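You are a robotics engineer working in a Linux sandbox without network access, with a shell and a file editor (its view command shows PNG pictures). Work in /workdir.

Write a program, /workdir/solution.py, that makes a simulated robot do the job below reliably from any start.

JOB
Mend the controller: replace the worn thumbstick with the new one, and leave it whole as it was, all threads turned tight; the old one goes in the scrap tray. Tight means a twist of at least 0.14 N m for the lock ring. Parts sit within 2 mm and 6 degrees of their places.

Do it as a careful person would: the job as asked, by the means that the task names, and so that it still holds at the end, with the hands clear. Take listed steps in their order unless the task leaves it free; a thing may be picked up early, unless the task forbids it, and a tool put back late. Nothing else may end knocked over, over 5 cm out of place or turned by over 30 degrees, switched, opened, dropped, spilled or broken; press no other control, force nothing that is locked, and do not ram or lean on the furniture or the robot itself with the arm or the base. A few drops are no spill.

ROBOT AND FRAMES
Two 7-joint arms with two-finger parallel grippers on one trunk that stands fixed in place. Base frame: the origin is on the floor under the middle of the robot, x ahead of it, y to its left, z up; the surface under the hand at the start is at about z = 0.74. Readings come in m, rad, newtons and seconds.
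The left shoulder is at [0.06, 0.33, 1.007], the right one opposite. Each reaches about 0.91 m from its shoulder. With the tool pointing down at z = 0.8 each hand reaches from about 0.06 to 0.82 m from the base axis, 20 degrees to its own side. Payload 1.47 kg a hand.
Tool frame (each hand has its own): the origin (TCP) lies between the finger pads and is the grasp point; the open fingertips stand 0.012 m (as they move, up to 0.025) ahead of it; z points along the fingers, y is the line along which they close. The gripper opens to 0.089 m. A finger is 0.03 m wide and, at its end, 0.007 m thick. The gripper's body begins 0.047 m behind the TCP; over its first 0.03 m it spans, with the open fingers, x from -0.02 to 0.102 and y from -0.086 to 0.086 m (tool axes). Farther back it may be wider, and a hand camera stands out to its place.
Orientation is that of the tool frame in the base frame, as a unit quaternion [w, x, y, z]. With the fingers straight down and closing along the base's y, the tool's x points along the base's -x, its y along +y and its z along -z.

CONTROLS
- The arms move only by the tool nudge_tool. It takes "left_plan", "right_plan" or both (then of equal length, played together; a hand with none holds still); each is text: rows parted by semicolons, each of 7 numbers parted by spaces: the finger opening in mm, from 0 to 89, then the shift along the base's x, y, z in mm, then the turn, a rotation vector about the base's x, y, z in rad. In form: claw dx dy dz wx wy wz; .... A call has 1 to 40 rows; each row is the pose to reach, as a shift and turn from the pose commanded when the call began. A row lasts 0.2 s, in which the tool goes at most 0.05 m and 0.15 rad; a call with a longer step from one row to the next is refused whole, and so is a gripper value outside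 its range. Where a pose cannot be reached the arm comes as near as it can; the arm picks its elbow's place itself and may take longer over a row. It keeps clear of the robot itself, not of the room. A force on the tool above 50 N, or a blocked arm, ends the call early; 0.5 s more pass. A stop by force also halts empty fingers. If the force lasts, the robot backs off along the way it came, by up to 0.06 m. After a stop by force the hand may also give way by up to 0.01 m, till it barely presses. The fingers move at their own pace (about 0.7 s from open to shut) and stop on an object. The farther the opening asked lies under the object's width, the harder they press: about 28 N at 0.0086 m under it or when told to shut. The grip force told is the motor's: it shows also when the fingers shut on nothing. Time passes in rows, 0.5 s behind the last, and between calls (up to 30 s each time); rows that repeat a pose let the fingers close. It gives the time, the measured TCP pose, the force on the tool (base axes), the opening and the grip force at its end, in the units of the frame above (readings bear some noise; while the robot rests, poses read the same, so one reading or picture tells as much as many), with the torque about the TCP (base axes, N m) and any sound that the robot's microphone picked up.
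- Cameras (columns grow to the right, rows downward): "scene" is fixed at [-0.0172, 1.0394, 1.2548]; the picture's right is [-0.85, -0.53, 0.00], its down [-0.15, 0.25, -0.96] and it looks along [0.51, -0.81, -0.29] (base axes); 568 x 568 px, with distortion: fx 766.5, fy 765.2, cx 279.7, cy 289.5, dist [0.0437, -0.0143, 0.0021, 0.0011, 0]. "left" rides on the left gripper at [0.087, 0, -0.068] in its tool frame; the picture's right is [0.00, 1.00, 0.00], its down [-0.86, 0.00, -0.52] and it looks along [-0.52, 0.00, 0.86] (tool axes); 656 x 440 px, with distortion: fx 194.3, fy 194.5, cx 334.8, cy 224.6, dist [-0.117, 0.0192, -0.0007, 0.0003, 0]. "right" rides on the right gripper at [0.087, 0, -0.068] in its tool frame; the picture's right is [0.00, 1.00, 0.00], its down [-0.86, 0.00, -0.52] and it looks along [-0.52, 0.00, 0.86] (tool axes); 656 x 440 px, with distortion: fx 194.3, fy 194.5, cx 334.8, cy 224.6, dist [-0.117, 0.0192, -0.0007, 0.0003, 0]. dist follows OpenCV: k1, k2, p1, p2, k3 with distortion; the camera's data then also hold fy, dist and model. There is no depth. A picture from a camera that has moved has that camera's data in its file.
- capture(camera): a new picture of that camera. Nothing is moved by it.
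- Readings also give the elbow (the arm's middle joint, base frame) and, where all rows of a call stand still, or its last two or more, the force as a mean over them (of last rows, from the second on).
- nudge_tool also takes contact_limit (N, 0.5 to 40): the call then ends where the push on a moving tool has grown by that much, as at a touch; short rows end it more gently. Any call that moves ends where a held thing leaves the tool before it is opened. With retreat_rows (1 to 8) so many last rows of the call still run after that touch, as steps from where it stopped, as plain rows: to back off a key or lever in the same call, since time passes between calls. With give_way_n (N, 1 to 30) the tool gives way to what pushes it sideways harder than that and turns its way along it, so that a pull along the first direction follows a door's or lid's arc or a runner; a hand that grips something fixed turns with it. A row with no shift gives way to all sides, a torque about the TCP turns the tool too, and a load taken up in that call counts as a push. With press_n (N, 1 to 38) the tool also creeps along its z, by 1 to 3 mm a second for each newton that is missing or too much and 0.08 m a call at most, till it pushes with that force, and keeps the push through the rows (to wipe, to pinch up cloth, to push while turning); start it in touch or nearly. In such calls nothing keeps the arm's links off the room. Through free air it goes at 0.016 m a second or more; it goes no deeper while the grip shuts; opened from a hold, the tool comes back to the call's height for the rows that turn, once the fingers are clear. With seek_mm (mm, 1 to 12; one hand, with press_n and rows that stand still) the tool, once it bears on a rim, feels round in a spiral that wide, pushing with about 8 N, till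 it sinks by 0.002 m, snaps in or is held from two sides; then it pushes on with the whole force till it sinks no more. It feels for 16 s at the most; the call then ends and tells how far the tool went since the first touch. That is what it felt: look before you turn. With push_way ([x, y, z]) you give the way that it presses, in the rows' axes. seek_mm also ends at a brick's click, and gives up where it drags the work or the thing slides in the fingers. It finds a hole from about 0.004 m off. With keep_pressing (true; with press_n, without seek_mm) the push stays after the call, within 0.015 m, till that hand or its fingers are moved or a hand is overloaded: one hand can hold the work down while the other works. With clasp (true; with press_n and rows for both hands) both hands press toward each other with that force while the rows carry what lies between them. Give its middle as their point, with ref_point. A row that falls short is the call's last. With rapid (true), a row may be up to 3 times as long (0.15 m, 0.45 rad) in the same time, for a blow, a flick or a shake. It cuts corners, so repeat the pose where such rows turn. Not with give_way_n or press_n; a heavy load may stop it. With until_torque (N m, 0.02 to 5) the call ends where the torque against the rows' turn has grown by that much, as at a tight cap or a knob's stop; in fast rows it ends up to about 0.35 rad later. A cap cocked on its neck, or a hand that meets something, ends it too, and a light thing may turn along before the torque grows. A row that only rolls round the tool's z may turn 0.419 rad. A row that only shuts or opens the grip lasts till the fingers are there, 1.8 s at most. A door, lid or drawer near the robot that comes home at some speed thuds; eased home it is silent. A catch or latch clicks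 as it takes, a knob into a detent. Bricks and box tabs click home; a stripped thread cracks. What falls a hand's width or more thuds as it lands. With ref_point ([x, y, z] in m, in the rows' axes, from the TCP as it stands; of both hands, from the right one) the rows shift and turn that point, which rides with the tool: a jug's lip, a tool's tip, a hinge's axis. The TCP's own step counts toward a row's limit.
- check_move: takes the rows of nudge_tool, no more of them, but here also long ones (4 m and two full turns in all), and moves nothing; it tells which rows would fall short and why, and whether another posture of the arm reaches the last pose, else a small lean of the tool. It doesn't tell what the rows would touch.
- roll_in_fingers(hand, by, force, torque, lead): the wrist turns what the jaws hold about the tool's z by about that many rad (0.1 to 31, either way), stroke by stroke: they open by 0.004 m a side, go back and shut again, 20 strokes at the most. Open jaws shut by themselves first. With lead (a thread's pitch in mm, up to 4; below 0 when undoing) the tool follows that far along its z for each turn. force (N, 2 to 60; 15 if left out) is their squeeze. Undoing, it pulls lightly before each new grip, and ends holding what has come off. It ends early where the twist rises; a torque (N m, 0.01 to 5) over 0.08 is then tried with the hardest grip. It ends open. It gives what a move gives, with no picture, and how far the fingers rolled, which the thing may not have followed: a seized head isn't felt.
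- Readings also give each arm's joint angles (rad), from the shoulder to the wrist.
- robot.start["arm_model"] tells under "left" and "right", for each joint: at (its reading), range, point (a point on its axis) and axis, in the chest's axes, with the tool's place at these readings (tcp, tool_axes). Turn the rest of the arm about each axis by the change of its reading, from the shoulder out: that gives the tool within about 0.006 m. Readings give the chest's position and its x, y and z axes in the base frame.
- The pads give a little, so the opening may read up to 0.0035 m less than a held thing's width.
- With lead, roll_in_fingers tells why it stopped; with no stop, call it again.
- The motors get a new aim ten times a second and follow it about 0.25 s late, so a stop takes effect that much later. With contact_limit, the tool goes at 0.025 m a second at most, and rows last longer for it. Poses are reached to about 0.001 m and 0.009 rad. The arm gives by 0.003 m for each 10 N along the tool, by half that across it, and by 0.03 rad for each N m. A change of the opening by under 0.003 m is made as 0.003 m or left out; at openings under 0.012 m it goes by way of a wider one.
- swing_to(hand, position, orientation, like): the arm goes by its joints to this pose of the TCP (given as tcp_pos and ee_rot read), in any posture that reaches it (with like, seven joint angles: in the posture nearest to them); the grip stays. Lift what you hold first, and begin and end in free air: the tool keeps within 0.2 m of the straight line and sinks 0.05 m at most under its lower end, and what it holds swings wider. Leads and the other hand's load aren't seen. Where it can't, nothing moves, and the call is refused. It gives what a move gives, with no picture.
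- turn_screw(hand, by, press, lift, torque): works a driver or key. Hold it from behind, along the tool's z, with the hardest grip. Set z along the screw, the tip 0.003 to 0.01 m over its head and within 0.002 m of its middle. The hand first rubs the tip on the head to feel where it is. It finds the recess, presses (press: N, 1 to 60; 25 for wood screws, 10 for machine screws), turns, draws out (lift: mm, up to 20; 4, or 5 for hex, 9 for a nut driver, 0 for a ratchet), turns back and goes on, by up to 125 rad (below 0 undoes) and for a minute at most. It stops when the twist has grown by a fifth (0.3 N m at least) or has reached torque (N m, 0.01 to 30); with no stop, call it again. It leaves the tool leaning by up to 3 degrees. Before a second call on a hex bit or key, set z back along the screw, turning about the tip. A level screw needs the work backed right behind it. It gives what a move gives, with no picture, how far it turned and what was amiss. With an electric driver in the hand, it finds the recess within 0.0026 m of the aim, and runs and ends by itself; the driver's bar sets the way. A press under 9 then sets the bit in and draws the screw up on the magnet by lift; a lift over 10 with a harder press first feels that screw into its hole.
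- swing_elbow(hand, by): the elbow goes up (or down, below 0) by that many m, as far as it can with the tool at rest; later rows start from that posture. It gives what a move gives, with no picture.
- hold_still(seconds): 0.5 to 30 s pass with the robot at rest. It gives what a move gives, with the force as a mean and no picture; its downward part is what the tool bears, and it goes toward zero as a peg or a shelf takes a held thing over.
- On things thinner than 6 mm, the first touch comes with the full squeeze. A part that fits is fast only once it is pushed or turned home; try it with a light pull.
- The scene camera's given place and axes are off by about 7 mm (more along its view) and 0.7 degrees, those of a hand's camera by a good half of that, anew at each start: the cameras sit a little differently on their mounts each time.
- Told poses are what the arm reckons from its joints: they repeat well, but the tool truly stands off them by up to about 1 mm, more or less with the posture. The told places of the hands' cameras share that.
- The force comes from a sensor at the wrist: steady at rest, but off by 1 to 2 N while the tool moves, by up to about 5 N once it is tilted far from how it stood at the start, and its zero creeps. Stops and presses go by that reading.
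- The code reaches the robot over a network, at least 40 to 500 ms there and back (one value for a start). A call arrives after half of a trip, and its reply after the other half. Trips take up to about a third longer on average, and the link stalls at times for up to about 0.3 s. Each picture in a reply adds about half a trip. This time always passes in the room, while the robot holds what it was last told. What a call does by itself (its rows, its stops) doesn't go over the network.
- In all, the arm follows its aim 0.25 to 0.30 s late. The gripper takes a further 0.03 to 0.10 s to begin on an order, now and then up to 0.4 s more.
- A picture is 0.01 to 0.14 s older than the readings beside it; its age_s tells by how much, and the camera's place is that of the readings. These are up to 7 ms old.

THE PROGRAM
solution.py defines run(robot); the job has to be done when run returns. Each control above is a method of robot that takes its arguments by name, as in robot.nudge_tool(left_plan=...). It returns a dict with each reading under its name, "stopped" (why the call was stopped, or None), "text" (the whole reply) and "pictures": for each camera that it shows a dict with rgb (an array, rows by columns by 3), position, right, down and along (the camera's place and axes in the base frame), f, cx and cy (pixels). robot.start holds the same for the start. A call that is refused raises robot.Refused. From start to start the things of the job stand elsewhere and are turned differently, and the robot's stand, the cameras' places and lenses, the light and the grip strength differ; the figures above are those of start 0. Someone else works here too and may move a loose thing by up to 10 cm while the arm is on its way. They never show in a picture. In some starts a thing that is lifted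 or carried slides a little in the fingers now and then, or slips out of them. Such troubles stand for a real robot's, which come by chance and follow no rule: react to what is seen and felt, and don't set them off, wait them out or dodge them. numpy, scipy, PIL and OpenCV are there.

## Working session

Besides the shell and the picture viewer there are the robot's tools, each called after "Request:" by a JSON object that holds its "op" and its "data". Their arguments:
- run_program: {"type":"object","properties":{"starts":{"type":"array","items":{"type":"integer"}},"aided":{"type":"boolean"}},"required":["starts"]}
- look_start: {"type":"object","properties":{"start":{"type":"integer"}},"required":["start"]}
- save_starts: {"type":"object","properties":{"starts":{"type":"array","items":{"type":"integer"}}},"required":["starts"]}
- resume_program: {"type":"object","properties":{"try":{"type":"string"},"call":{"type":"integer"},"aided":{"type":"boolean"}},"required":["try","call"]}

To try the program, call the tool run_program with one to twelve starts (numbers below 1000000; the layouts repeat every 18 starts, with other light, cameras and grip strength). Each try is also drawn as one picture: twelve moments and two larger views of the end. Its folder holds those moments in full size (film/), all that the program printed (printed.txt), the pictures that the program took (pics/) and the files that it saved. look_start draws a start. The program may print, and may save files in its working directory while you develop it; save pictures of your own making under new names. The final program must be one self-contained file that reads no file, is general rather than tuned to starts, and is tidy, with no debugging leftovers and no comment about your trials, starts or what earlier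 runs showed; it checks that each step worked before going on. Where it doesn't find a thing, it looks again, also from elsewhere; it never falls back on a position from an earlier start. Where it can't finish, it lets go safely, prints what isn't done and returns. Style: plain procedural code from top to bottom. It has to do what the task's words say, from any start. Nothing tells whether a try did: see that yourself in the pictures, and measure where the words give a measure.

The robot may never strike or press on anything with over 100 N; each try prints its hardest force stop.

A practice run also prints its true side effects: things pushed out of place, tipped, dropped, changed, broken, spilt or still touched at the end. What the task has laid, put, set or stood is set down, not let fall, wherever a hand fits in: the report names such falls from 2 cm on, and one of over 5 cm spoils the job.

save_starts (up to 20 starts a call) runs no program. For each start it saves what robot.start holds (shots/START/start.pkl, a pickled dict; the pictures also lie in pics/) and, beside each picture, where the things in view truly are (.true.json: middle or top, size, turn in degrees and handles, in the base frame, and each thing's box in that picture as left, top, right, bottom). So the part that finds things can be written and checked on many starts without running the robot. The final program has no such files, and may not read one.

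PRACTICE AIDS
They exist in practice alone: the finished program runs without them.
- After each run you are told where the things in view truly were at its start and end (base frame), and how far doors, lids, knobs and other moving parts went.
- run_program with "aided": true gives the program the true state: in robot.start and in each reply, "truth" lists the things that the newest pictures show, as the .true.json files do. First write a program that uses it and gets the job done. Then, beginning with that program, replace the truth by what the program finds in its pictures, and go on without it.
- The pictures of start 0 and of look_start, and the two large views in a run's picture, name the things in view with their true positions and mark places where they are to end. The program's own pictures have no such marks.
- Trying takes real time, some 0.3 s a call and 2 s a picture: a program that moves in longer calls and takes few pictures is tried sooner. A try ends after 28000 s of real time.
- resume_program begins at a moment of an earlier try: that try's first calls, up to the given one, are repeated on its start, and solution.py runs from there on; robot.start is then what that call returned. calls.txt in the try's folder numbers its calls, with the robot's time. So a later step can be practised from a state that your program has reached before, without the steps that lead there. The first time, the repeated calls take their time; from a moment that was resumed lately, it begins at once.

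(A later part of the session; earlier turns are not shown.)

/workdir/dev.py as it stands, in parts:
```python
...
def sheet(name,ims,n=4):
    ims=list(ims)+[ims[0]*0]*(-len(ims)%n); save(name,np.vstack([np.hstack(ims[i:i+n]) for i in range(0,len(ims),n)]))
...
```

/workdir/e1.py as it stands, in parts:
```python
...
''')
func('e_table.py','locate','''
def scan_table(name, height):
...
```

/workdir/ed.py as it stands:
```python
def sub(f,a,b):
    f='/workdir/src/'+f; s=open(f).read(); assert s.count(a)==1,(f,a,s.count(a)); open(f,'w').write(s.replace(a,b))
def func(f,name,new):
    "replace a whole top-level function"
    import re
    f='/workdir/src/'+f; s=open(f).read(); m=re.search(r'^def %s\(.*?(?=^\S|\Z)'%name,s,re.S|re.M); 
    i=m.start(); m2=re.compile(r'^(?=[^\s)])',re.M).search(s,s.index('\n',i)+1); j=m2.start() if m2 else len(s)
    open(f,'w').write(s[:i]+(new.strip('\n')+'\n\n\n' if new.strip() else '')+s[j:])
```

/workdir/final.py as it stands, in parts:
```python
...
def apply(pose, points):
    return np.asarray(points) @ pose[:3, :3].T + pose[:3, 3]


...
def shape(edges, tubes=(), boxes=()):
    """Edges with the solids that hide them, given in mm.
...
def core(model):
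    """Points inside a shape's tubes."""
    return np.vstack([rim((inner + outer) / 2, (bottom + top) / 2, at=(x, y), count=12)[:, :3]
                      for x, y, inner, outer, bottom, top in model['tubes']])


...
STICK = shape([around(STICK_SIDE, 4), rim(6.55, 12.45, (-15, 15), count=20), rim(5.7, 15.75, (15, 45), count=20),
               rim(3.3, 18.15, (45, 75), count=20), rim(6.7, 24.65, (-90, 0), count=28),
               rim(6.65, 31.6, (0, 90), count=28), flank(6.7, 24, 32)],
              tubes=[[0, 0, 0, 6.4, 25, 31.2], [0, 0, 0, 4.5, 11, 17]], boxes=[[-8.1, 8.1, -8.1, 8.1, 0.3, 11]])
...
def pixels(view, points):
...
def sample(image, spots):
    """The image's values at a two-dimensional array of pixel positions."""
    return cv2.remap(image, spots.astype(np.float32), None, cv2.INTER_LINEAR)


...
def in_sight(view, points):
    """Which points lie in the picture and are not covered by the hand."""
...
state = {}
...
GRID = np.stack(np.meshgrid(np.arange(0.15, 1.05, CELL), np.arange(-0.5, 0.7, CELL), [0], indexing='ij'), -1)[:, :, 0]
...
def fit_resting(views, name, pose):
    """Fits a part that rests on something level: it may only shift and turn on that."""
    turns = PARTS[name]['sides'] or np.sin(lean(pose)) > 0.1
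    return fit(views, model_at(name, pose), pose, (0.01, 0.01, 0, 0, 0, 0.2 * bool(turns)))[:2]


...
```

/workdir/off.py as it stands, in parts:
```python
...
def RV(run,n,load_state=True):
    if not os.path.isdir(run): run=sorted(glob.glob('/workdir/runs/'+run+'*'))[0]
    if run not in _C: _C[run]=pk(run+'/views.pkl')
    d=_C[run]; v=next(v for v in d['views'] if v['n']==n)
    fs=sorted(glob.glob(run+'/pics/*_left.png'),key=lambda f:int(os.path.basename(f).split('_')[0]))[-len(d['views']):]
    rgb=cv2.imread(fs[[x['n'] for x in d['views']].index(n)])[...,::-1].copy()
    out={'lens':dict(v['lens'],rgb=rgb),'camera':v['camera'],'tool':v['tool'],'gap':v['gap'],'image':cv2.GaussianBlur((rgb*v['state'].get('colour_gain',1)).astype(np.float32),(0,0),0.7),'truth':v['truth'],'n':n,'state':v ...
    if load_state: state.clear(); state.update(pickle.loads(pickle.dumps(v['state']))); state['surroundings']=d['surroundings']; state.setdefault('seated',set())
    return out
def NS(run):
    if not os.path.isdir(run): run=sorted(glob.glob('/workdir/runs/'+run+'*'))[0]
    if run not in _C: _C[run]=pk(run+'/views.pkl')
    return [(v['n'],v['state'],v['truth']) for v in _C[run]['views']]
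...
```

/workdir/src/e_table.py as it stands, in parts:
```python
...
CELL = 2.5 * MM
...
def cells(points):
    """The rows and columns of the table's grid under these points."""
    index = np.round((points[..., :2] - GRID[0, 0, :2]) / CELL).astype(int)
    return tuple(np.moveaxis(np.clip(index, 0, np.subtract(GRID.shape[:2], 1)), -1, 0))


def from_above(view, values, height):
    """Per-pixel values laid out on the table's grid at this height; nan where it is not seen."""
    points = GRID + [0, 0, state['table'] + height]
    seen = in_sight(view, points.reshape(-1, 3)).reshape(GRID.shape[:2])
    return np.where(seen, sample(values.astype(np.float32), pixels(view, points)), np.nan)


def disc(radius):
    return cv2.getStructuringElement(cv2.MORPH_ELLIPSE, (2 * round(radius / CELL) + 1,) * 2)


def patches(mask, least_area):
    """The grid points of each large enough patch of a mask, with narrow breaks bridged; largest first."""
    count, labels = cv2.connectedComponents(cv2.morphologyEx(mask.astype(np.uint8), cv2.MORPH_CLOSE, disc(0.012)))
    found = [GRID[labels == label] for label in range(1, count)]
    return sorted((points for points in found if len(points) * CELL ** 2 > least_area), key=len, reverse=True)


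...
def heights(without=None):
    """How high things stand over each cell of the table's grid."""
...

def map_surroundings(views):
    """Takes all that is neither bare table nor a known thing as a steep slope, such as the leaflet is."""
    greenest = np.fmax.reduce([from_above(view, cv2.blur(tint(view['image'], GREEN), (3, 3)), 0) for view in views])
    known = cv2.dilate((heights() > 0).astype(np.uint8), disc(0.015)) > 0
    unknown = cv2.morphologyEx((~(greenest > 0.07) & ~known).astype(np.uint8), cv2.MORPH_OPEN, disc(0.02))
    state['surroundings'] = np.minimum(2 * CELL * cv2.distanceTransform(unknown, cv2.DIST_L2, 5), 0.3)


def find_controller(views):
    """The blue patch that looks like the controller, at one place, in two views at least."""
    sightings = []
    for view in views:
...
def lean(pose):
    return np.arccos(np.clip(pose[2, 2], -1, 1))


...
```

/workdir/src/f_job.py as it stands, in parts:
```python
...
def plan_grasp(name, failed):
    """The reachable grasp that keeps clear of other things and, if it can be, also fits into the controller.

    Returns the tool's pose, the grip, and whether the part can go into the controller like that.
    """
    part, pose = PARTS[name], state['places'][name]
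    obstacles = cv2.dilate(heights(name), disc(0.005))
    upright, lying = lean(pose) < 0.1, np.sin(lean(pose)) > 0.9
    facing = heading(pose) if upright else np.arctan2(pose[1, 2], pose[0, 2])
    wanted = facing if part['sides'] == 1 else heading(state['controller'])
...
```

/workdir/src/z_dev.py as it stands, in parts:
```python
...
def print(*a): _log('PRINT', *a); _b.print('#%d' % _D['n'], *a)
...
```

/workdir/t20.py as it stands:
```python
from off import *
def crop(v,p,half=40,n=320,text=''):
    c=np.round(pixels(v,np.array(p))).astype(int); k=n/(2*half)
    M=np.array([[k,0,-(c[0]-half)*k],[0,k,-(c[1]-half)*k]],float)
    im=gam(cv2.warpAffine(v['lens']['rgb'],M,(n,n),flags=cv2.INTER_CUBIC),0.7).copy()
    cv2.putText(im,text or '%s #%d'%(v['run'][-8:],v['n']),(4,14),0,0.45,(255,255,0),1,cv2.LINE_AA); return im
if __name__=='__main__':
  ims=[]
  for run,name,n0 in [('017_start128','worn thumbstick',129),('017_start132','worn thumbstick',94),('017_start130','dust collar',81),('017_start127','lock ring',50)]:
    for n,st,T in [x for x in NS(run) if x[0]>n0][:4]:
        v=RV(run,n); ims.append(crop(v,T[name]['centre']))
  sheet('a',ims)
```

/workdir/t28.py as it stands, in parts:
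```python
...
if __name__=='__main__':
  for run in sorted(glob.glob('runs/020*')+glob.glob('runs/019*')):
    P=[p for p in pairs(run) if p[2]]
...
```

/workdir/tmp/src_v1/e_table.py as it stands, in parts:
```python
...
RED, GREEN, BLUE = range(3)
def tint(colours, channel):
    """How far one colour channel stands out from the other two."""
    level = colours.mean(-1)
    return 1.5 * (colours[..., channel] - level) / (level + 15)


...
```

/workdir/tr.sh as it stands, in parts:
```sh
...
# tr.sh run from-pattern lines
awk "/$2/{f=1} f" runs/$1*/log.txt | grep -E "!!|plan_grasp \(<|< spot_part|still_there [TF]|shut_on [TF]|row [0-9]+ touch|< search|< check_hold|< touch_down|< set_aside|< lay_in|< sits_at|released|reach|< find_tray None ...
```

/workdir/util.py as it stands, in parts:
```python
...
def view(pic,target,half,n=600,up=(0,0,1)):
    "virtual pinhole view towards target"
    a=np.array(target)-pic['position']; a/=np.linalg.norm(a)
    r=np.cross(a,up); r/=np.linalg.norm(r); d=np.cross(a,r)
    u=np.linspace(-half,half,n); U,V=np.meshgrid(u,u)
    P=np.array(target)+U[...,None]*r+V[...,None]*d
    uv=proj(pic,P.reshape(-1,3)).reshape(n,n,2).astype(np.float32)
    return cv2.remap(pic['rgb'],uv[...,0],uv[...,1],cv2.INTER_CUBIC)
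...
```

```bash
cd /workdir && for r in 136 137 155 156; do echo "=== $r"; awk '/DROP worn/{f=1} f' runs/021_start$r/log.txt | grep -E "!!|plan_grasp \(<|< spot_part|still_there [TF]|shut_on [TF]|stopped|< search|< scan|< touch_down|< lay_in|< lies|< sits_at|released|out of reach|untwist" | sed 's/^ *//; s/ Tz.*stopped/ stopped/; s/{.contact.*//' | cut -c1-170 | head -24; done
```

```text
=== 136
!!DROP worn thumbstick [0.68 0.02 0.86]
!!SLIDE #114 worn thumbstick [-3.77  0.36 13.34] [ 106.83 -100.45  107.94] [0.783, 0.095, 0.748] 170.0 95 0.0041
< lay_in_tray False 2.0s  
released worn thumbstick [0.783, 0.095, 0.748] 170.0 95
< sits_at True 4.7s T [0.783, 0.095, 0.748] 170.0 95 
< shut_on False 1.3s T [0.783, 0.095, 0.748] 170.0 95 <[-3.6  0.  30.3] yaw 0.0 up 179.4>
< shut_on False 1.5s T [0.783, 0.095, 0.748] 170.0 95 <[-3.6  0.  30.3] yaw 0.0 up 179.4>
< shut_on False 2.4s T [0.783, 0.095, 0.748] 170.0 95 <[-3.6  0.  30.3] yaw 0.0 up 179.4>
< shut_on False 1.5s T [0.783, 0.095, 0.748] 170.0 95 <[-3.6  0.  30.3] yaw 0.0 up 179.4>
< shut_on False 1.9s T [0.783, 0.095, 0.748] 170.0 95 <[-3.6  0.  30.3] yaw 0.0 up 179.4>
< shut_on False 2.0s T [0.783, 0.095, 0.748] 170.0 95 <[-3.6  0.  30.3] yaw 0.0 up 179.4>
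< shut_on False 2.3s T [0.783, 0.095, 0.748] 170.0 95 <[-3.6  0.  30.3] yaw 0.0 up 179.4>
=== 137
!!DROP worn thumbstick [0.57 0.08 0.86]
!!MOVED #170 new thumbstick [0.578, -0.003, 0.756] 85.0 -> [0.572, -0.019, 0.756] 49.0 0 tcp [0.565, 0.0621, 0.8559]
!!SLIDE #170 worn thumbstick [-2.8  -0.23 14.3 ] [ 28.66  48.84 108.11] [0.583, 0.008, 0.748] 160.0 95 0.004
< lay_in_tray False 2.6s  
released worn thumbstick [0.583, 0.008, 0.748] 160.0 95
< spot_part <[565.5  14.1 749.1] yaw 161.3 up 95.1> 4.7s T [0.583, 0.008, 0.748] 160.0 95 
< lies_in_tray False 6.8s T [0.583, 0.008, 0.748] 160.0 95 
< spot_part <[565.6  13.7 749.1] yaw 160.3 up 95.1> 0.6s T [0.583, 0.008, 0.748] 160.0 95 
< plan_grasp (<[584.3  15.7 772.2] yaw -19.7 up 157.1>, (16.8, 17, 0), False) 0.2s T [0.583, 0.008, 0.748] 160.0 95 
< still_there True 0.0s T [0.583, 0.008, 0.748] 160.0 95 
#180 t=509.4 nudge <[586.6  15.6 775.9] yaw -19.5 up 156.9> F [0.0, 0.5, -0.3] stopped in row 15 touch   
< still_there True 0.0s T [0.583, 0.008, 0.748] 160.0 95 
!!MOVED #182 worn thumbstick [0.583, 0.008, 0.748] 160.0 -> [0.582, 0.0, 0.748] -167.0 90 tcp [0.5872, 0.0158, 0.7777]
< shut_on False 2.5s T [0.582, -0.002, 0.748] 160.0 95 <[-3.6  0.  30.9] yaw 0.0 up 179.8>
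< spot_part <[588.8  -3.8 738.8] yaw 72.0 up 0.0> 4.9s T [0.582, -0.002, 0.748] 160.0 95 
< plan_grasp (<[588.8  -3.8 787.6] yaw -3.0 up 180.0>, (13.8, 27.5, 0), False) 0.0s T [0.582, -0.002, 0.748] 160.0 95 
< still_there False 0.0s T [0.582, -0.002, 0.748] 160.0 95 
< search_around (<[567.    5.6 750.5] yaw 57.8 up 87.9>, view#197) 39.3s T [0.582, -0.002, 0.748] 160.0 95 
< plan_grasp (<[587.3  -3.4 771.6] yaw -24.1 up 165.7>, (16.8, 17, 0), False) 0.2s T [0.582, -0.002, 0.748] 160.0 95 
< still_there False 0.0s T [0.582, -0.002, 0.748] 160.0 95 
< spot_part <[570.3 -21.1 738.8] yaw 49.6 up 0.0> 0.5s T [0.582, -0.002, 0.748] 160.0 95 
< plan_grasp (<[568.2 -32.9 783.8] yaw 79.6 up 145.6>, (13.8, 27.5, 0), False) 0.0s T [0.582, -0.002, 0.748] 160.0 95 
< still_there True 0.0s T [0.582, -0.002, 0.748] 160.0 95 
< still_there True 0.0s T [0.582, -0.002, 0.748] 160.0 95 
=== 155
!!DROP worn thumbstick [ 0.55 -0.01  0.86]
!!SLIDE #132 worn thumbstick [-4.26 -0.07 14.58] [ -25.45 -121.9   100.39] [0.577, 0.087, 0.757] 71.0 180 0.004
< lay_in_tray False 3.2s  
released worn thumbstick [0.577, 0.087, 0.757] 71.0 180
< spot_part None 6.3s T [0.577, 0.087, 0.757] 71.0 180 
< spot_part <[728.7 312.4 739.2] yaw -0.2 up 0.0> 4.6s T [0.577, 0.087, 0.757] 71.0 180 
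< spot_part <[749.2 262.6 739.2] yaw 5.6 up 0.0> 4.7s T [0.577, 0.087, 0.757] 71.0 180 
< scan_table (<[749.2 262.6 739.2] yaw 5.6 up 0.0>, view#138) 20.1s T [0.577, 0.087, 0.757] 71.0 180 
< lies_in_tray False 28.4s T [0.577, 0.087, 0.757] 71.0 180 
> untwist ()
< untwist None 5.9s  
< spot_part <[759.2 258.5 739.2] yaw 25.0 up 0.0> 0.7s T [0.577, 0.087, 0.757] 71.0 180 
< plan_grasp (<[744.2 255.8 781.5] yaw 10.0 up 134.2>, (13.8, 27.5, 0), False) 0.0s T [0.577, 0.087, 0.757] 71.0 180 
#146 t=395.3 nudge <[744.4 255.4 830.4] yaw 9.9 up 134.0> F [-0.3, -0.3, -0.2] stopped in row 4 touch c  
#147 t=397.0 nudge <[744.2 255.2 820.7] yaw 10.2 up 133.8> F [-1.2, -0.1, 0.0] stopped in row 2 touch c  
< still_there False 0.0s T [0.577, 0.087, 0.757] 71.0 180 
< spot_part <[765.5 249.6 744.2] yaw 15.9 up 0.0> 3.2s T [0.577, 0.087, 0.757] 71.0 180 
< plan_grasp (<[750.8 245.5 786.5] yaw 15.9 up 134.2>, (13.8, 27.5, 0), False) 0.0s T [0.577, 0.087, 0.757] 71.0 180 
#158 t=418.4 nudge <[751.5 244.5 820.1] yaw 16.3 up 133.6> F [-1.3, -0.4, 0.2] stopped in row 7 touch c  
< still_there True 0.0s T [0.577, 0.087, 0.757] 71.0 180 
#164 t=426.8 nudge <[751.2 245.2 811.3] yaw 16.8 up 134.3> F [-0.3, -0.1, -0.1] stopped in row 5 touch c  
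< search_around (<[783.6 253.2 779.7] yaw 104.1 up 23.6>, view#171) 144.2s T [0.577, 0.087, 0.757] 71.0 180 
< plan_grasp (<[765.9 267.5 819.6] yaw -14.3 up 134.2>, (13.8, 27.5, 0), False) 0.0s T [0.577, 0.087, 0.757] 71.0 180 
< still_there True 0.0s T [0.577, 0.087, 0.757] 71.0 180 
=== 156
!!DROP worn thumbstick [0.69 0.03 0.86]
!!SLIDE #99 worn thumbstick [-3.9  1.  14.3] [125.69  67.52 114.2 ] [0.783, -0.093, 0.748] 30.0 95 0.004
< lay_in_tray False 3.0s  
released worn thumbstick [0.783, -0.093, 0.748] 30.0 95
< spot_part None 4.1s T [0.783, -0.093, 0.748] 30.0 95 
< spot_part None 4.8s T [0.783, -0.093, 0.748] 30.0 95 
< spot_part None 7.3s T [0.783, -0.093, 0.748] 30.0 95 
< spot_part None 8.7s T [0.783, -0.093, 0.748] 30.0 95 
< spot_part None 4.7s T [0.783, -0.093, 0.748] 30.0 95 
< spot_part None 8.4s T [0.783, -0.093, 0.748] 30.0 95 
< spot_part None 7.5s T [0.783, -0.093, 0.748] 30.0 95 
< spot_part None 6.2s T [0.783, -0.093, 0.748] 30.0 95 
< scan_table (None, None) 86.0s T [0.783, -0.093, 0.748] 30.0 95 
< search_around (None, view#121) 79.9s T [0.783, -0.093, 0.748] 30.0 95 
< spot_part None 2.8s T [0.783, -0.093, 0.748] 30.0 95 
< spot_part None 4.5s T [0.783, -0.093, 0.748] 30.0 95 
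< spot_part None 6.0s T [0.783, -0.093, 0.748] 30.0 95 
< spot_part None 2.9s T [0.783, -0.093, 0.748] 30.0 95 
< spot_part None 3.3s T [0.783, -0.093, 0.748] 30.0 95 
< spot_part None 6.1s T [0.783, -0.093, 0.748] 30.0 95 
< spot_part None 1.6s T [0.783, -0.093, 0.748] 30.0 95 
< scan_table (None, None) 78.0s T [0.783, -0.093, 0.748] 30.0 95 
```

```bash
cd /workdir && cat > t29.py <<'EOF'
from t20 import *
ims=[]
n=[x[0] for x in NS('021_start136') if x[0]>114][:2]
for k in n: ims.append(crop(RV('021_start136',k),(0.682,0.04,0.8),40))
n=[x[0] for x in NS('021_start157') if x[1]['held'] is None and 'new thumbstick' not in x[1]['seated'] and x[0]>120]; print(n)
for k in n[-2:]: ims.append(crop(RV('021_start157',k),(0.682,0.04,0.8),40))
for k in [x[0] for x in NS('021_start155') if x[0]>132][:2]: ims.append(crop(RV('021_start155',k),(0.577,0.087,0.757),60))
ims.append(crop(RV('021_start155',138),(0.749,0.262,0.75),60)); ims.append(crop(RV('021_start155',138),(0.749,0.262,0.75),200))
for k in [x[0] for x in NS('021_start156') if x[0]>99][:4]: ims.append(crop(RV('021_start156',k),(0.783,-0.093,0.748),70))
for k in [x[0] for x in NS('021_start137') if x[0]>184][:8:2]: ims.append(crop(RV('021_start137',k),(0.578,-0.01,0.75),40))
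sheet('a',ims)
EOF
python t29.py
```

```text
[122, 127, 131, 136, 139, 151, 156, 158, 169, 171]
```

View /workdir/tmp/a.png

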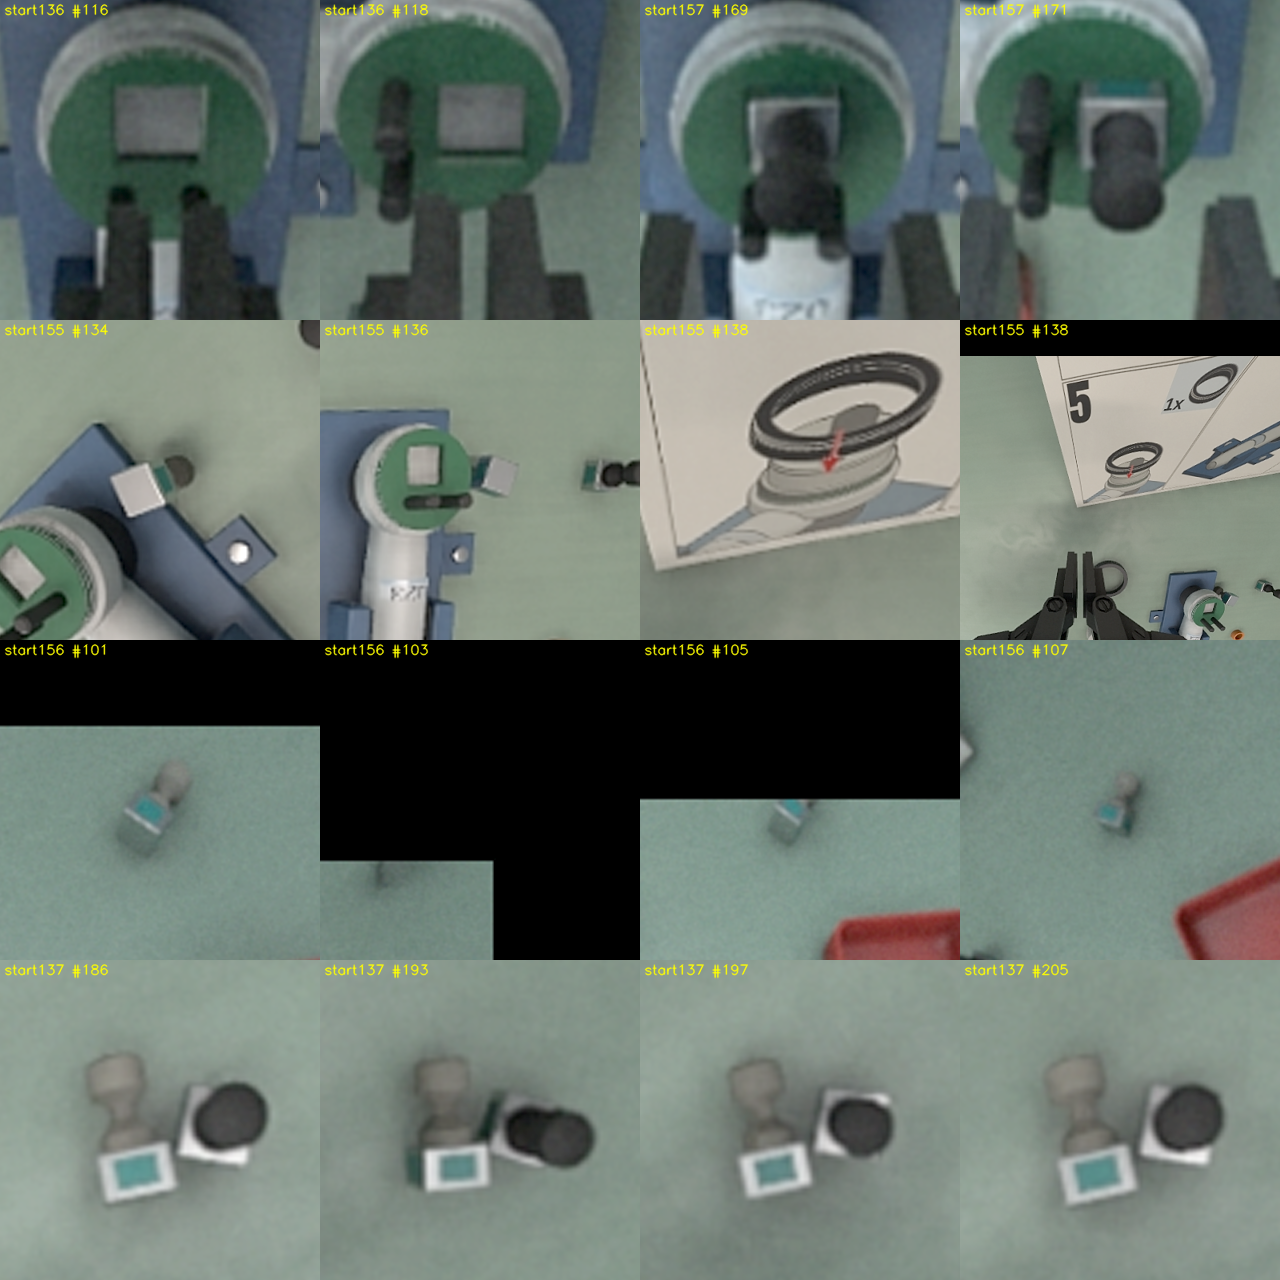

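```bash
cd /workdir && cat > t30.py <<'EOF'
from off import *
def topview(v):
    pts=GRID+[0,0,state['table']]; seen=in_sight(v,pts.reshape(-1,3)).reshape(GRID.shape[:2])
    return sample(v['image'],pixels(v,pts)),seen
ims=[]
for run in sorted(glob.glob('runs/021*')+glob.glob('runs/020*'))[-12:]:
    N=NS(run); n=[x[0] for x in N if 'controller' not in x[1]][1:]
    V=[RV(run,k) for k in n]; RV(run,N[-1][0]); S=state['surroundings']
    im=np.zeros(GRID.shape[:2]+(3,),np.float32)
    for v in V[::-1]:
        t,s=topview(v); im[s]=t[s]
    im=np.clip(im*1.3,0,255).astype(np.uint8)
    cs,_=cv2.findContours((S==0).astype(np.uint8),cv2.RETR_LIST,cv2.CHAIN_APPROX_NONE); cv2.drawContours(im,cs,-1,(255,0,255),1)
    im=np.ascontiguousarray(im[::-1,::-1][:, 20:-30]); cv2.putText(im,run[5:],(4,14),0,0.45,(255,255,0),1); ims.append(im)
sheet('a',ims,3)
EOF
python t30.py
```

```text
(no output)
```

View /workdir/tmp/a.png

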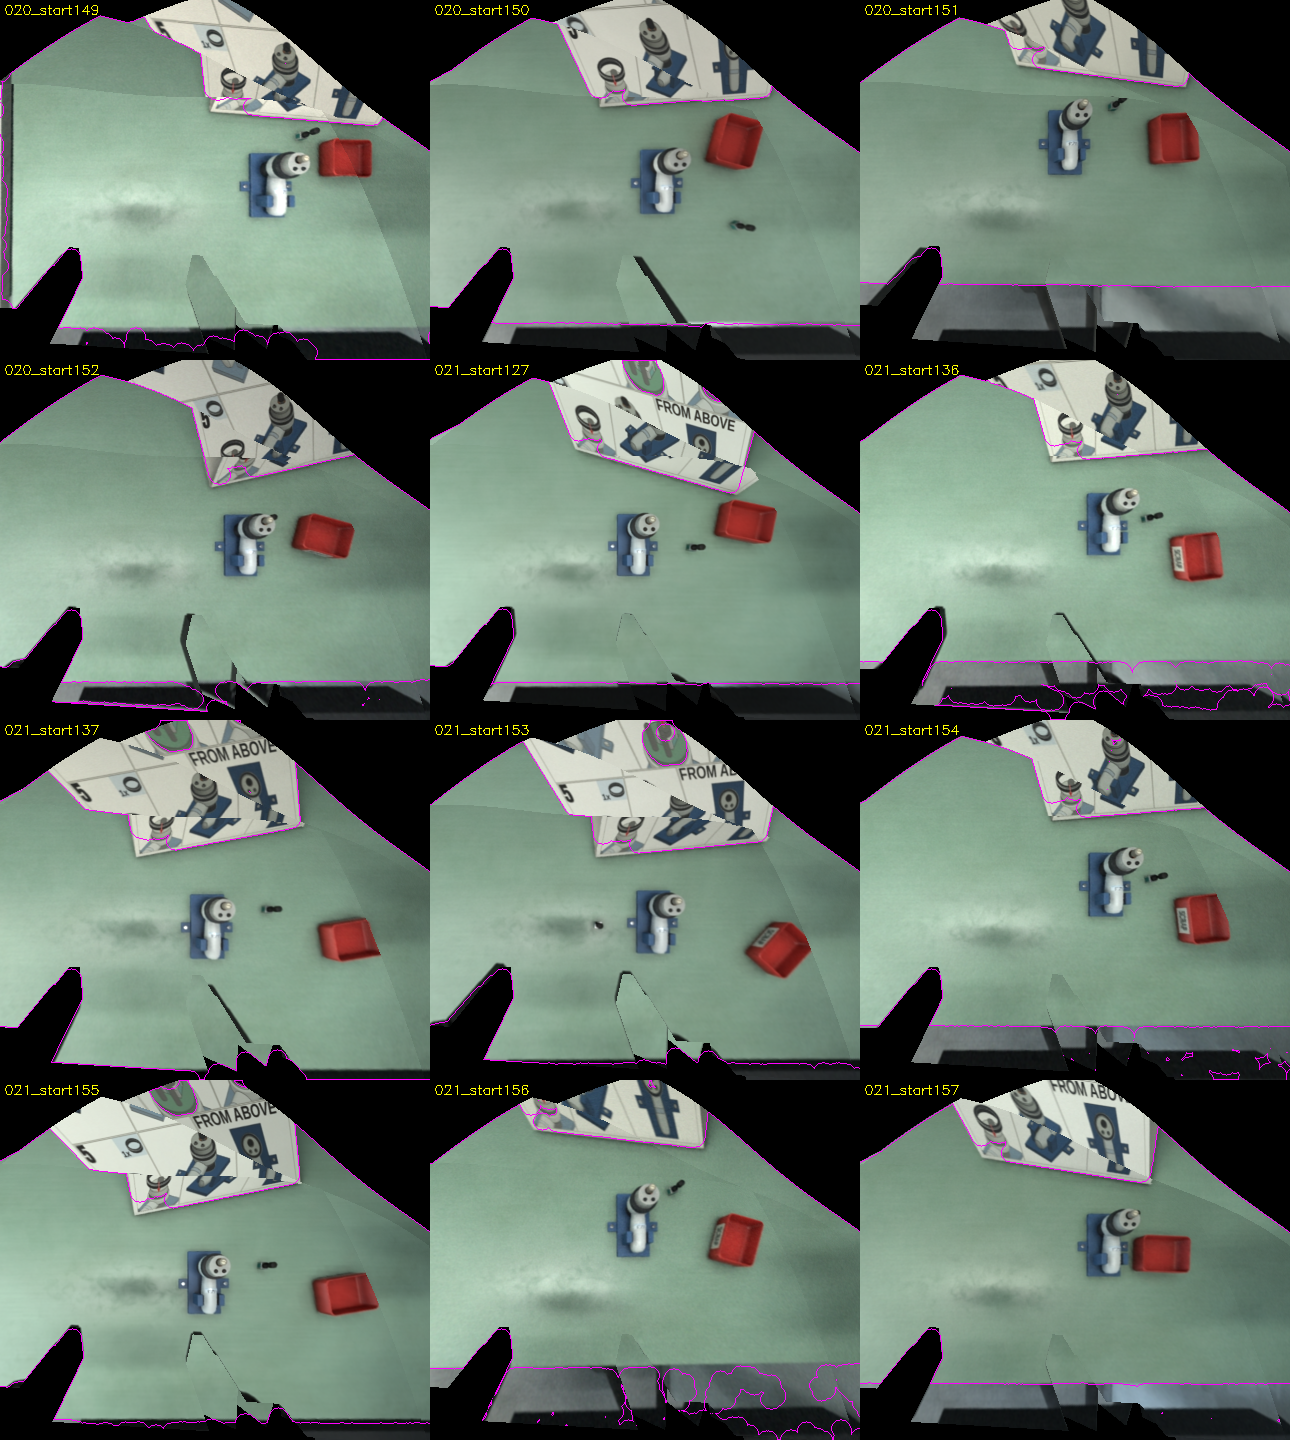

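```bash
cd /workdir && cat > e4.py <<'EOF'
from ed import *
func('e_table.py','map_surroundings','''
def map_surroundings(views):
    """Takes all that is neither bare table nor a known thing as a steep slope, such as the leaflet is."""
    greenest = np.fmax.reduce([from_above(view, cv2.blur(tint(view['image'], GREEN), (3, 3)), 0) for view in views])
    bare = cv2.morphologyEx((greenest > 0.07).astype(np.uint8), cv2.MORPH_OPEN, disc(0.012))
    known = cv2.dilate((heights() > 0).astype(np.uint8), disc(0.015))
    unknown = np.ones_like(bare)
    unknown[cells(patches(bare | known, 0)[0])] = 0
    unknown = cv2.morphologyEx(unknown, cv2.MORPH_OPEN, disc(0.02))
    state['surroundings'] = np.minimum(2 * CELL * cv2.distanceTransform(unknown, cv2.DIST_L2, 5), 0.3)
''')
EOF
python e4.py && python - <<'EOF'
s=open('/workdir/t30.py').read()
s=s.replace("RV(run,N[-1][0]); S=state['surroundings']","RV(run,N[len(n)+1][0]); state['surroundings']=state['surroundings']*0; state['places']={}; map_surroundings(V); S=state['surroundings']").replace("[-12:]","[:12]").replace("sheet('a',ims,3)","sheet('a',[cv2.resize(i,None,fx=.75,fy=.75,interpolation=cv2.INTER_AREA) for i in ims],4)").replace("(255,0,255),1)","(255,0,255),2)").replace("[:12]","[4:]")
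open('/workdir/t31.py','w').write(s)
EOF
python t31.py; cat > t32.py <<'EOF'
from off import *
import collections
R=collections.defaultdict(list)
for run in sorted(glob.glob('runs/019*')+glob.glob('runs/02*')):
    rows=collections.defaultdict(list)
    for n,st,T in NS(run):
        for name in ('new thumbstick','worn thumbstick'):
            p=st.get('places',{}).get(name)
            if p is None or name not in T or st['held']==name: continue
            c=apply(p,(0,0,0.016))
            if np.linalg.norm(c-T[name]['centre'])>0.005 or abs(np.degrees(lean(p))-T[name]['tilt'])>12: continue
            if len(rows[name,lean(p)>1])>=12: continue
            v=RV(run,n); pts=apply(p,core(STICK))
            if np.linalg.norm(v['camera'][:3,3]-c)>0.3 or not in_sight(v,pts).all(): continue
            col=sample(v['image'],pixels(v,pts[None]))[0]
            rows[name,lean(p)>1].append(np.median(np.c_[col.mean(1),tint(col,RED),tint(col,BLUE),(col[:,0]-col[:,2])/(col.mean(1)+15)],0))
    s=run[5:]
    for k in sorted(rows):
        a=np.array(rows[k])
        if len(a): s+=' | %s %s L %3.0f..%3.0f red %.2f..%.2f'%(k[0][:3],'ly' if k[1] else 'up',a[:,0].min(),a[:,0].max(),a[:,1].min(),a[:,1].max())
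    print(s)
EOF
python t32.py
```

```text
019_start127 | new up L  11.. 43 red -0.03..0.02 | wor ly L  28..105 red -0.01..0.04
019_start132 | new up L   4.. 24 red -0.01..0.01 | wor up L  58.. 73 red 0.06..0.09
019_start135 | new up L  12.. 29 red -0.03..0.00 | wor up L  53.. 87 red 0.06..0.07
019_start136 | new up L  14.. 39 red -0.09..-0.01 | new ly L  15.. 52 red -0.26..-0.01 | wor ly L  25.. 85 red 0.04..0.56
019_start137 | new up L  10.. 75 red -0.10..-0.00 | wor ly L  36..100 red -0.03..0.04
019_start138 | new up L  16.. 31 red -0.04..-0.01 | wor ly L  44.. 81 red -0.01..0.03
019_start139 | new up L  10.. 72 red -0.02..0.02 | wor ly L  51.. 90 red 0.04..0.05
019_start140 | new up L   5.. 42 red -0.08..-0.00 | wor up L  54.. 54 red 0.04..0.04
020_start141 | new up L   3.. 27 red -0.04..-0.02 | wor up L  56.. 73 red 0.02..0.08
020_start142 | new up L   4.. 34 red -0.06..-0.01 | wor up L  43..115 red 0.05..0.09
020_start143 | new up L   4.. 31 red -0.02..0.01
020_start144 | new up L   5.. 28 red -0.04..0.01 | wor up L  57.. 72 red 0.05..0.09
020_start145 | new up L   3.. 39 red -0.06..0.00 | wor up L  41.. 67 red 0.06..0.07
020_start146 | new up L   7.. 40 red -0.03..-0.00 | wor up L  43.. 88 red 0.07..0.10
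020_start147 | new up L   3.. 39 red -0.05..0.00 | wor up L  48.. 77 red 0.05..0.09
020_start148 | new up L   4.. 26 red -0.02..0.01 | wor up L  60.. 67 red 0.01..0.05
020_start149 | new up L   4.. 32 red -0.05..-0.01
020_start150 | new up L   7.. 32 red -0.02..-0.00 | wor up L  58.. 86 red 0.06..0.08
020_start151 | new up L   8.. 50 red -0.09..-0.00
020_start152 | new up L  14.. 69 red -0.05..0.06 | wor up L  44.. 72 red 0.03..0.08
021_start127 | new up L  11.. 40 red -0.03..0.02 | new ly L  24.. 71 red -0.10..0.00 | wor ly L  33.. 69 red -0.00..0.05
021_start136 | new up L  19.. 38 red -0.08..-0.01
021_start137 | wor ly L  28.. 85 red 0.00..0.05
021_start153 | new up L   4.. 21 red -0.04..-0.02 | new ly L   9.. 66 red -0.04..0.01 | wor ly L  45.. 99 red 0.00..0.04
021_start154 | new up L  10.. 40 red -0.04..-0.01 | new ly L   7.. 35 red -0.04..-0.01 | wor ly L  25.. 90 red 0.00..0.09
021_start155 | new up L  13.. 32 red -0.06..0.00
021_start156
021_start157 | new up L  13.. 36 red -0.08..-0.01 | new ly L  19.. 44 red -0.07..-0.03 | wor up L  46.. 71 red 0.02..0.08
```

View /workdir/tmp/a.png

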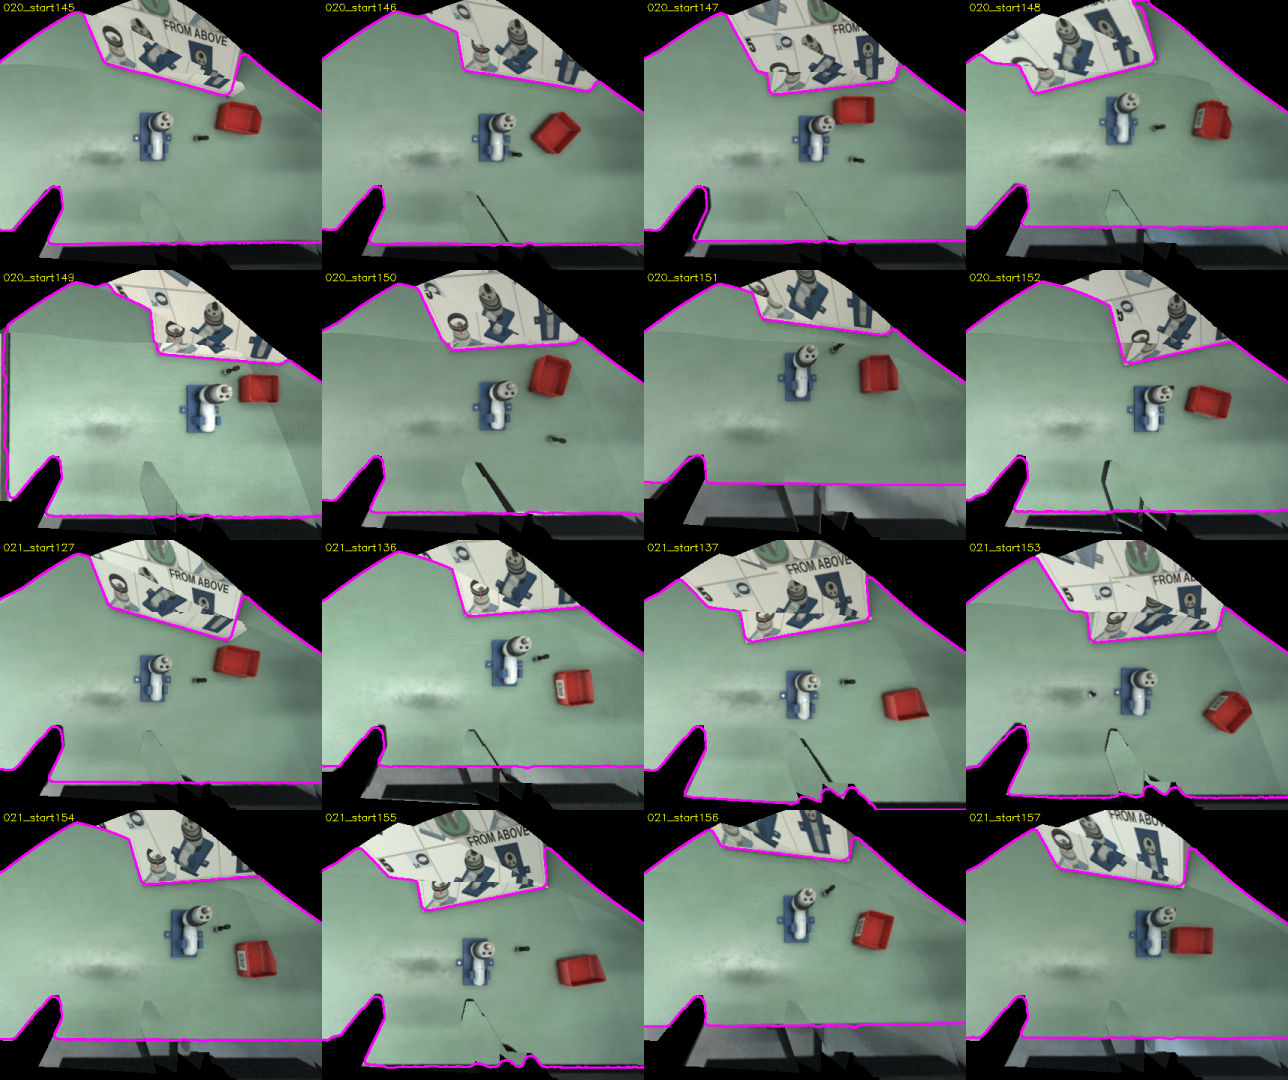

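```bash
cd /workdir && cat > t32.py <<'EOF'
from off import *
import collections
R=collections.defaultdict(list)
for run in sorted(glob.glob('runs/019*')+glob.glob('runs/02*')):
    cnt=collections.Counter()
    for n,st,T in NS(run):
        for name in ('new thumbstick','worn thumbstick'):
            p=st.get('places',{}).get(name)
            if p is None or name not in T or st['held']==name: continue
            c=apply(p,(0,0,0.016))
            if np.linalg.norm(c-T[name]['centre'])>0.004 or abs(np.degrees(lean(p))-T[name]['tilt'])>12: continue
            if cnt[name,lean(p)>1]>=12: continue
            v=RV(run,n); pts=apply(p,core(STICK))
            if np.linalg.norm(v['camera'][:3,3]-c)>0.33 or not in_sight(v,pts).all(): continue
            p2,q=fit_resting([v],name,p)
            if q<0.4: continue
            pts=apply(p2,core(STICK)); cnt[name,lean(p)>1]+=1
            amb=cv2.medianBlur(np.clip(v['image'].mean(2),0,255).astype(np.uint8),71).astype(np.float32)
            uv=pixels(v,pts[None]); col=sample(v['image'],uv)[0]; a=sample(amb,uv)[0]
            r=(col.mean(1)+5)/(a+5)
            R[name,lean(p)>1].append((np.median(r),np.median(r[:12]),np.median(tint(col,RED)),np.median(tint(col,GREEN)),v['gap'],run[5:],n,np.linalg.norm(v['camera'][:3,3]-c)))
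pickle.dump(R,open('tmp/col.pkl','wb'))
for k in sorted(R):
    a=np.array([x[:4] for x in R[k]]); print(k,len(a)); print(np.percentile(a,[0,2,10,50,90,98,100],axis=0).T)
    s=sorted(R[k]); print([(round(x[0],2),x[5],x[6],round(x[7],2)) for x in (s[-5:] if 'new' in k[0] else s[:5])])
EOF
python t32.py
```

```text
('new thumbstick', np.False_) 203
[[ 0.14  0.15  0.21  0.29  0.42  0.65  0.72]
 [ 0.14  0.21  0.24  0.34  0.43  0.59  0.98]
 [-0.08 -0.06 -0.04 -0.01  0.    0.01  0.02]
 [ 0.01  0.01  0.01  0.03  0.04  0.05  0.06]]
[(np.float32(0.65), '020_start142', 151, np.float64(0.15)), (np.float32(0.67), '020_start144', 127, np.float64(0.15)), (np.float32(0.69), '020_start150', 133, np.float64(0.14)), (np.float32(0.7), '020_start151', 139, np.float64(0.14)), (np.float32(0.72), '020_start141', 124, np.float64(0.14))]
('new thumbstick', np.True_) 36
[[ 0.19  0.2   0.28  0.37  0.55  0.67  0.73]
 [ 0.16  0.17  0.17  0.31  0.46  0.67  0.73]
 [-0.22 -0.22 -0.21 -0.03 -0.01  0.    0.  ]
 [ 0.01  0.02  0.02  0.03  0.13  0.14  0.14]]
[(np.float32(0.55), '021_start127', 213, np.float64(0.13)), (np.float32(0.56), '021_start127', 181, np.float64(0.15)), (np.float32(0.61), '021_start157', 139, np.float64(0.13)), (np.float32(0.65), '021_start127', 184, np.float64(0.13)), (np.float32(0.73), '019_start136', 159, np.float64(0.12))]
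('worn thumbstick', np.False_) 124
[[0.7  0.87 0.95 1.09 1.35 1.71 2.02]
 [1.09 1.13 1.21 1.49 1.73 1.92 2.1 ]
 [0.01 0.04 0.04 0.07 0.09 0.09 0.1 ]
 [0.01 0.01 0.01 0.02 0.04 0.05 0.05]]
[(np.float32(0.7), '020_start142', 120, np.float64(0.19)), (np.float32(0.72), '020_start142', 114, np.float64(0.2)), (np.float32(0.87), '021_start157', 185, np.float64(0.27)), (np.float32(0.88), '020_start142', 107, np.float64(0.24)), (np.float32(0.89), '021_start157', 198, np.float64(0.26))]
('worn thumbstick', np.True_) 60
[[ 0.7   0.7   0.82  0.9   1.14  1.36  1.76]
 [ 0.67  0.73  0.8   0.93  1.17  1.45  1.85]
 [-0.06 -0.03 -0.    0.03  0.05  0.08  0.63]
 [-0.25  0.02  0.04  0.05  0.07  0.08  0.08]]
[(np.float32(0.7), '021_start127', 130, np.float64(0.17)), (np.float32(0.7), '021_start137', 179, np.float64(0.14)), (np.float32(0.73), '019_start137', 171, np.float64(0.13)), (np.float32(0.74), '021_start137', 202, np.float64(0.14)), (np.float32(0.8), '019_start137', 143, np.float64(0.14))]
```

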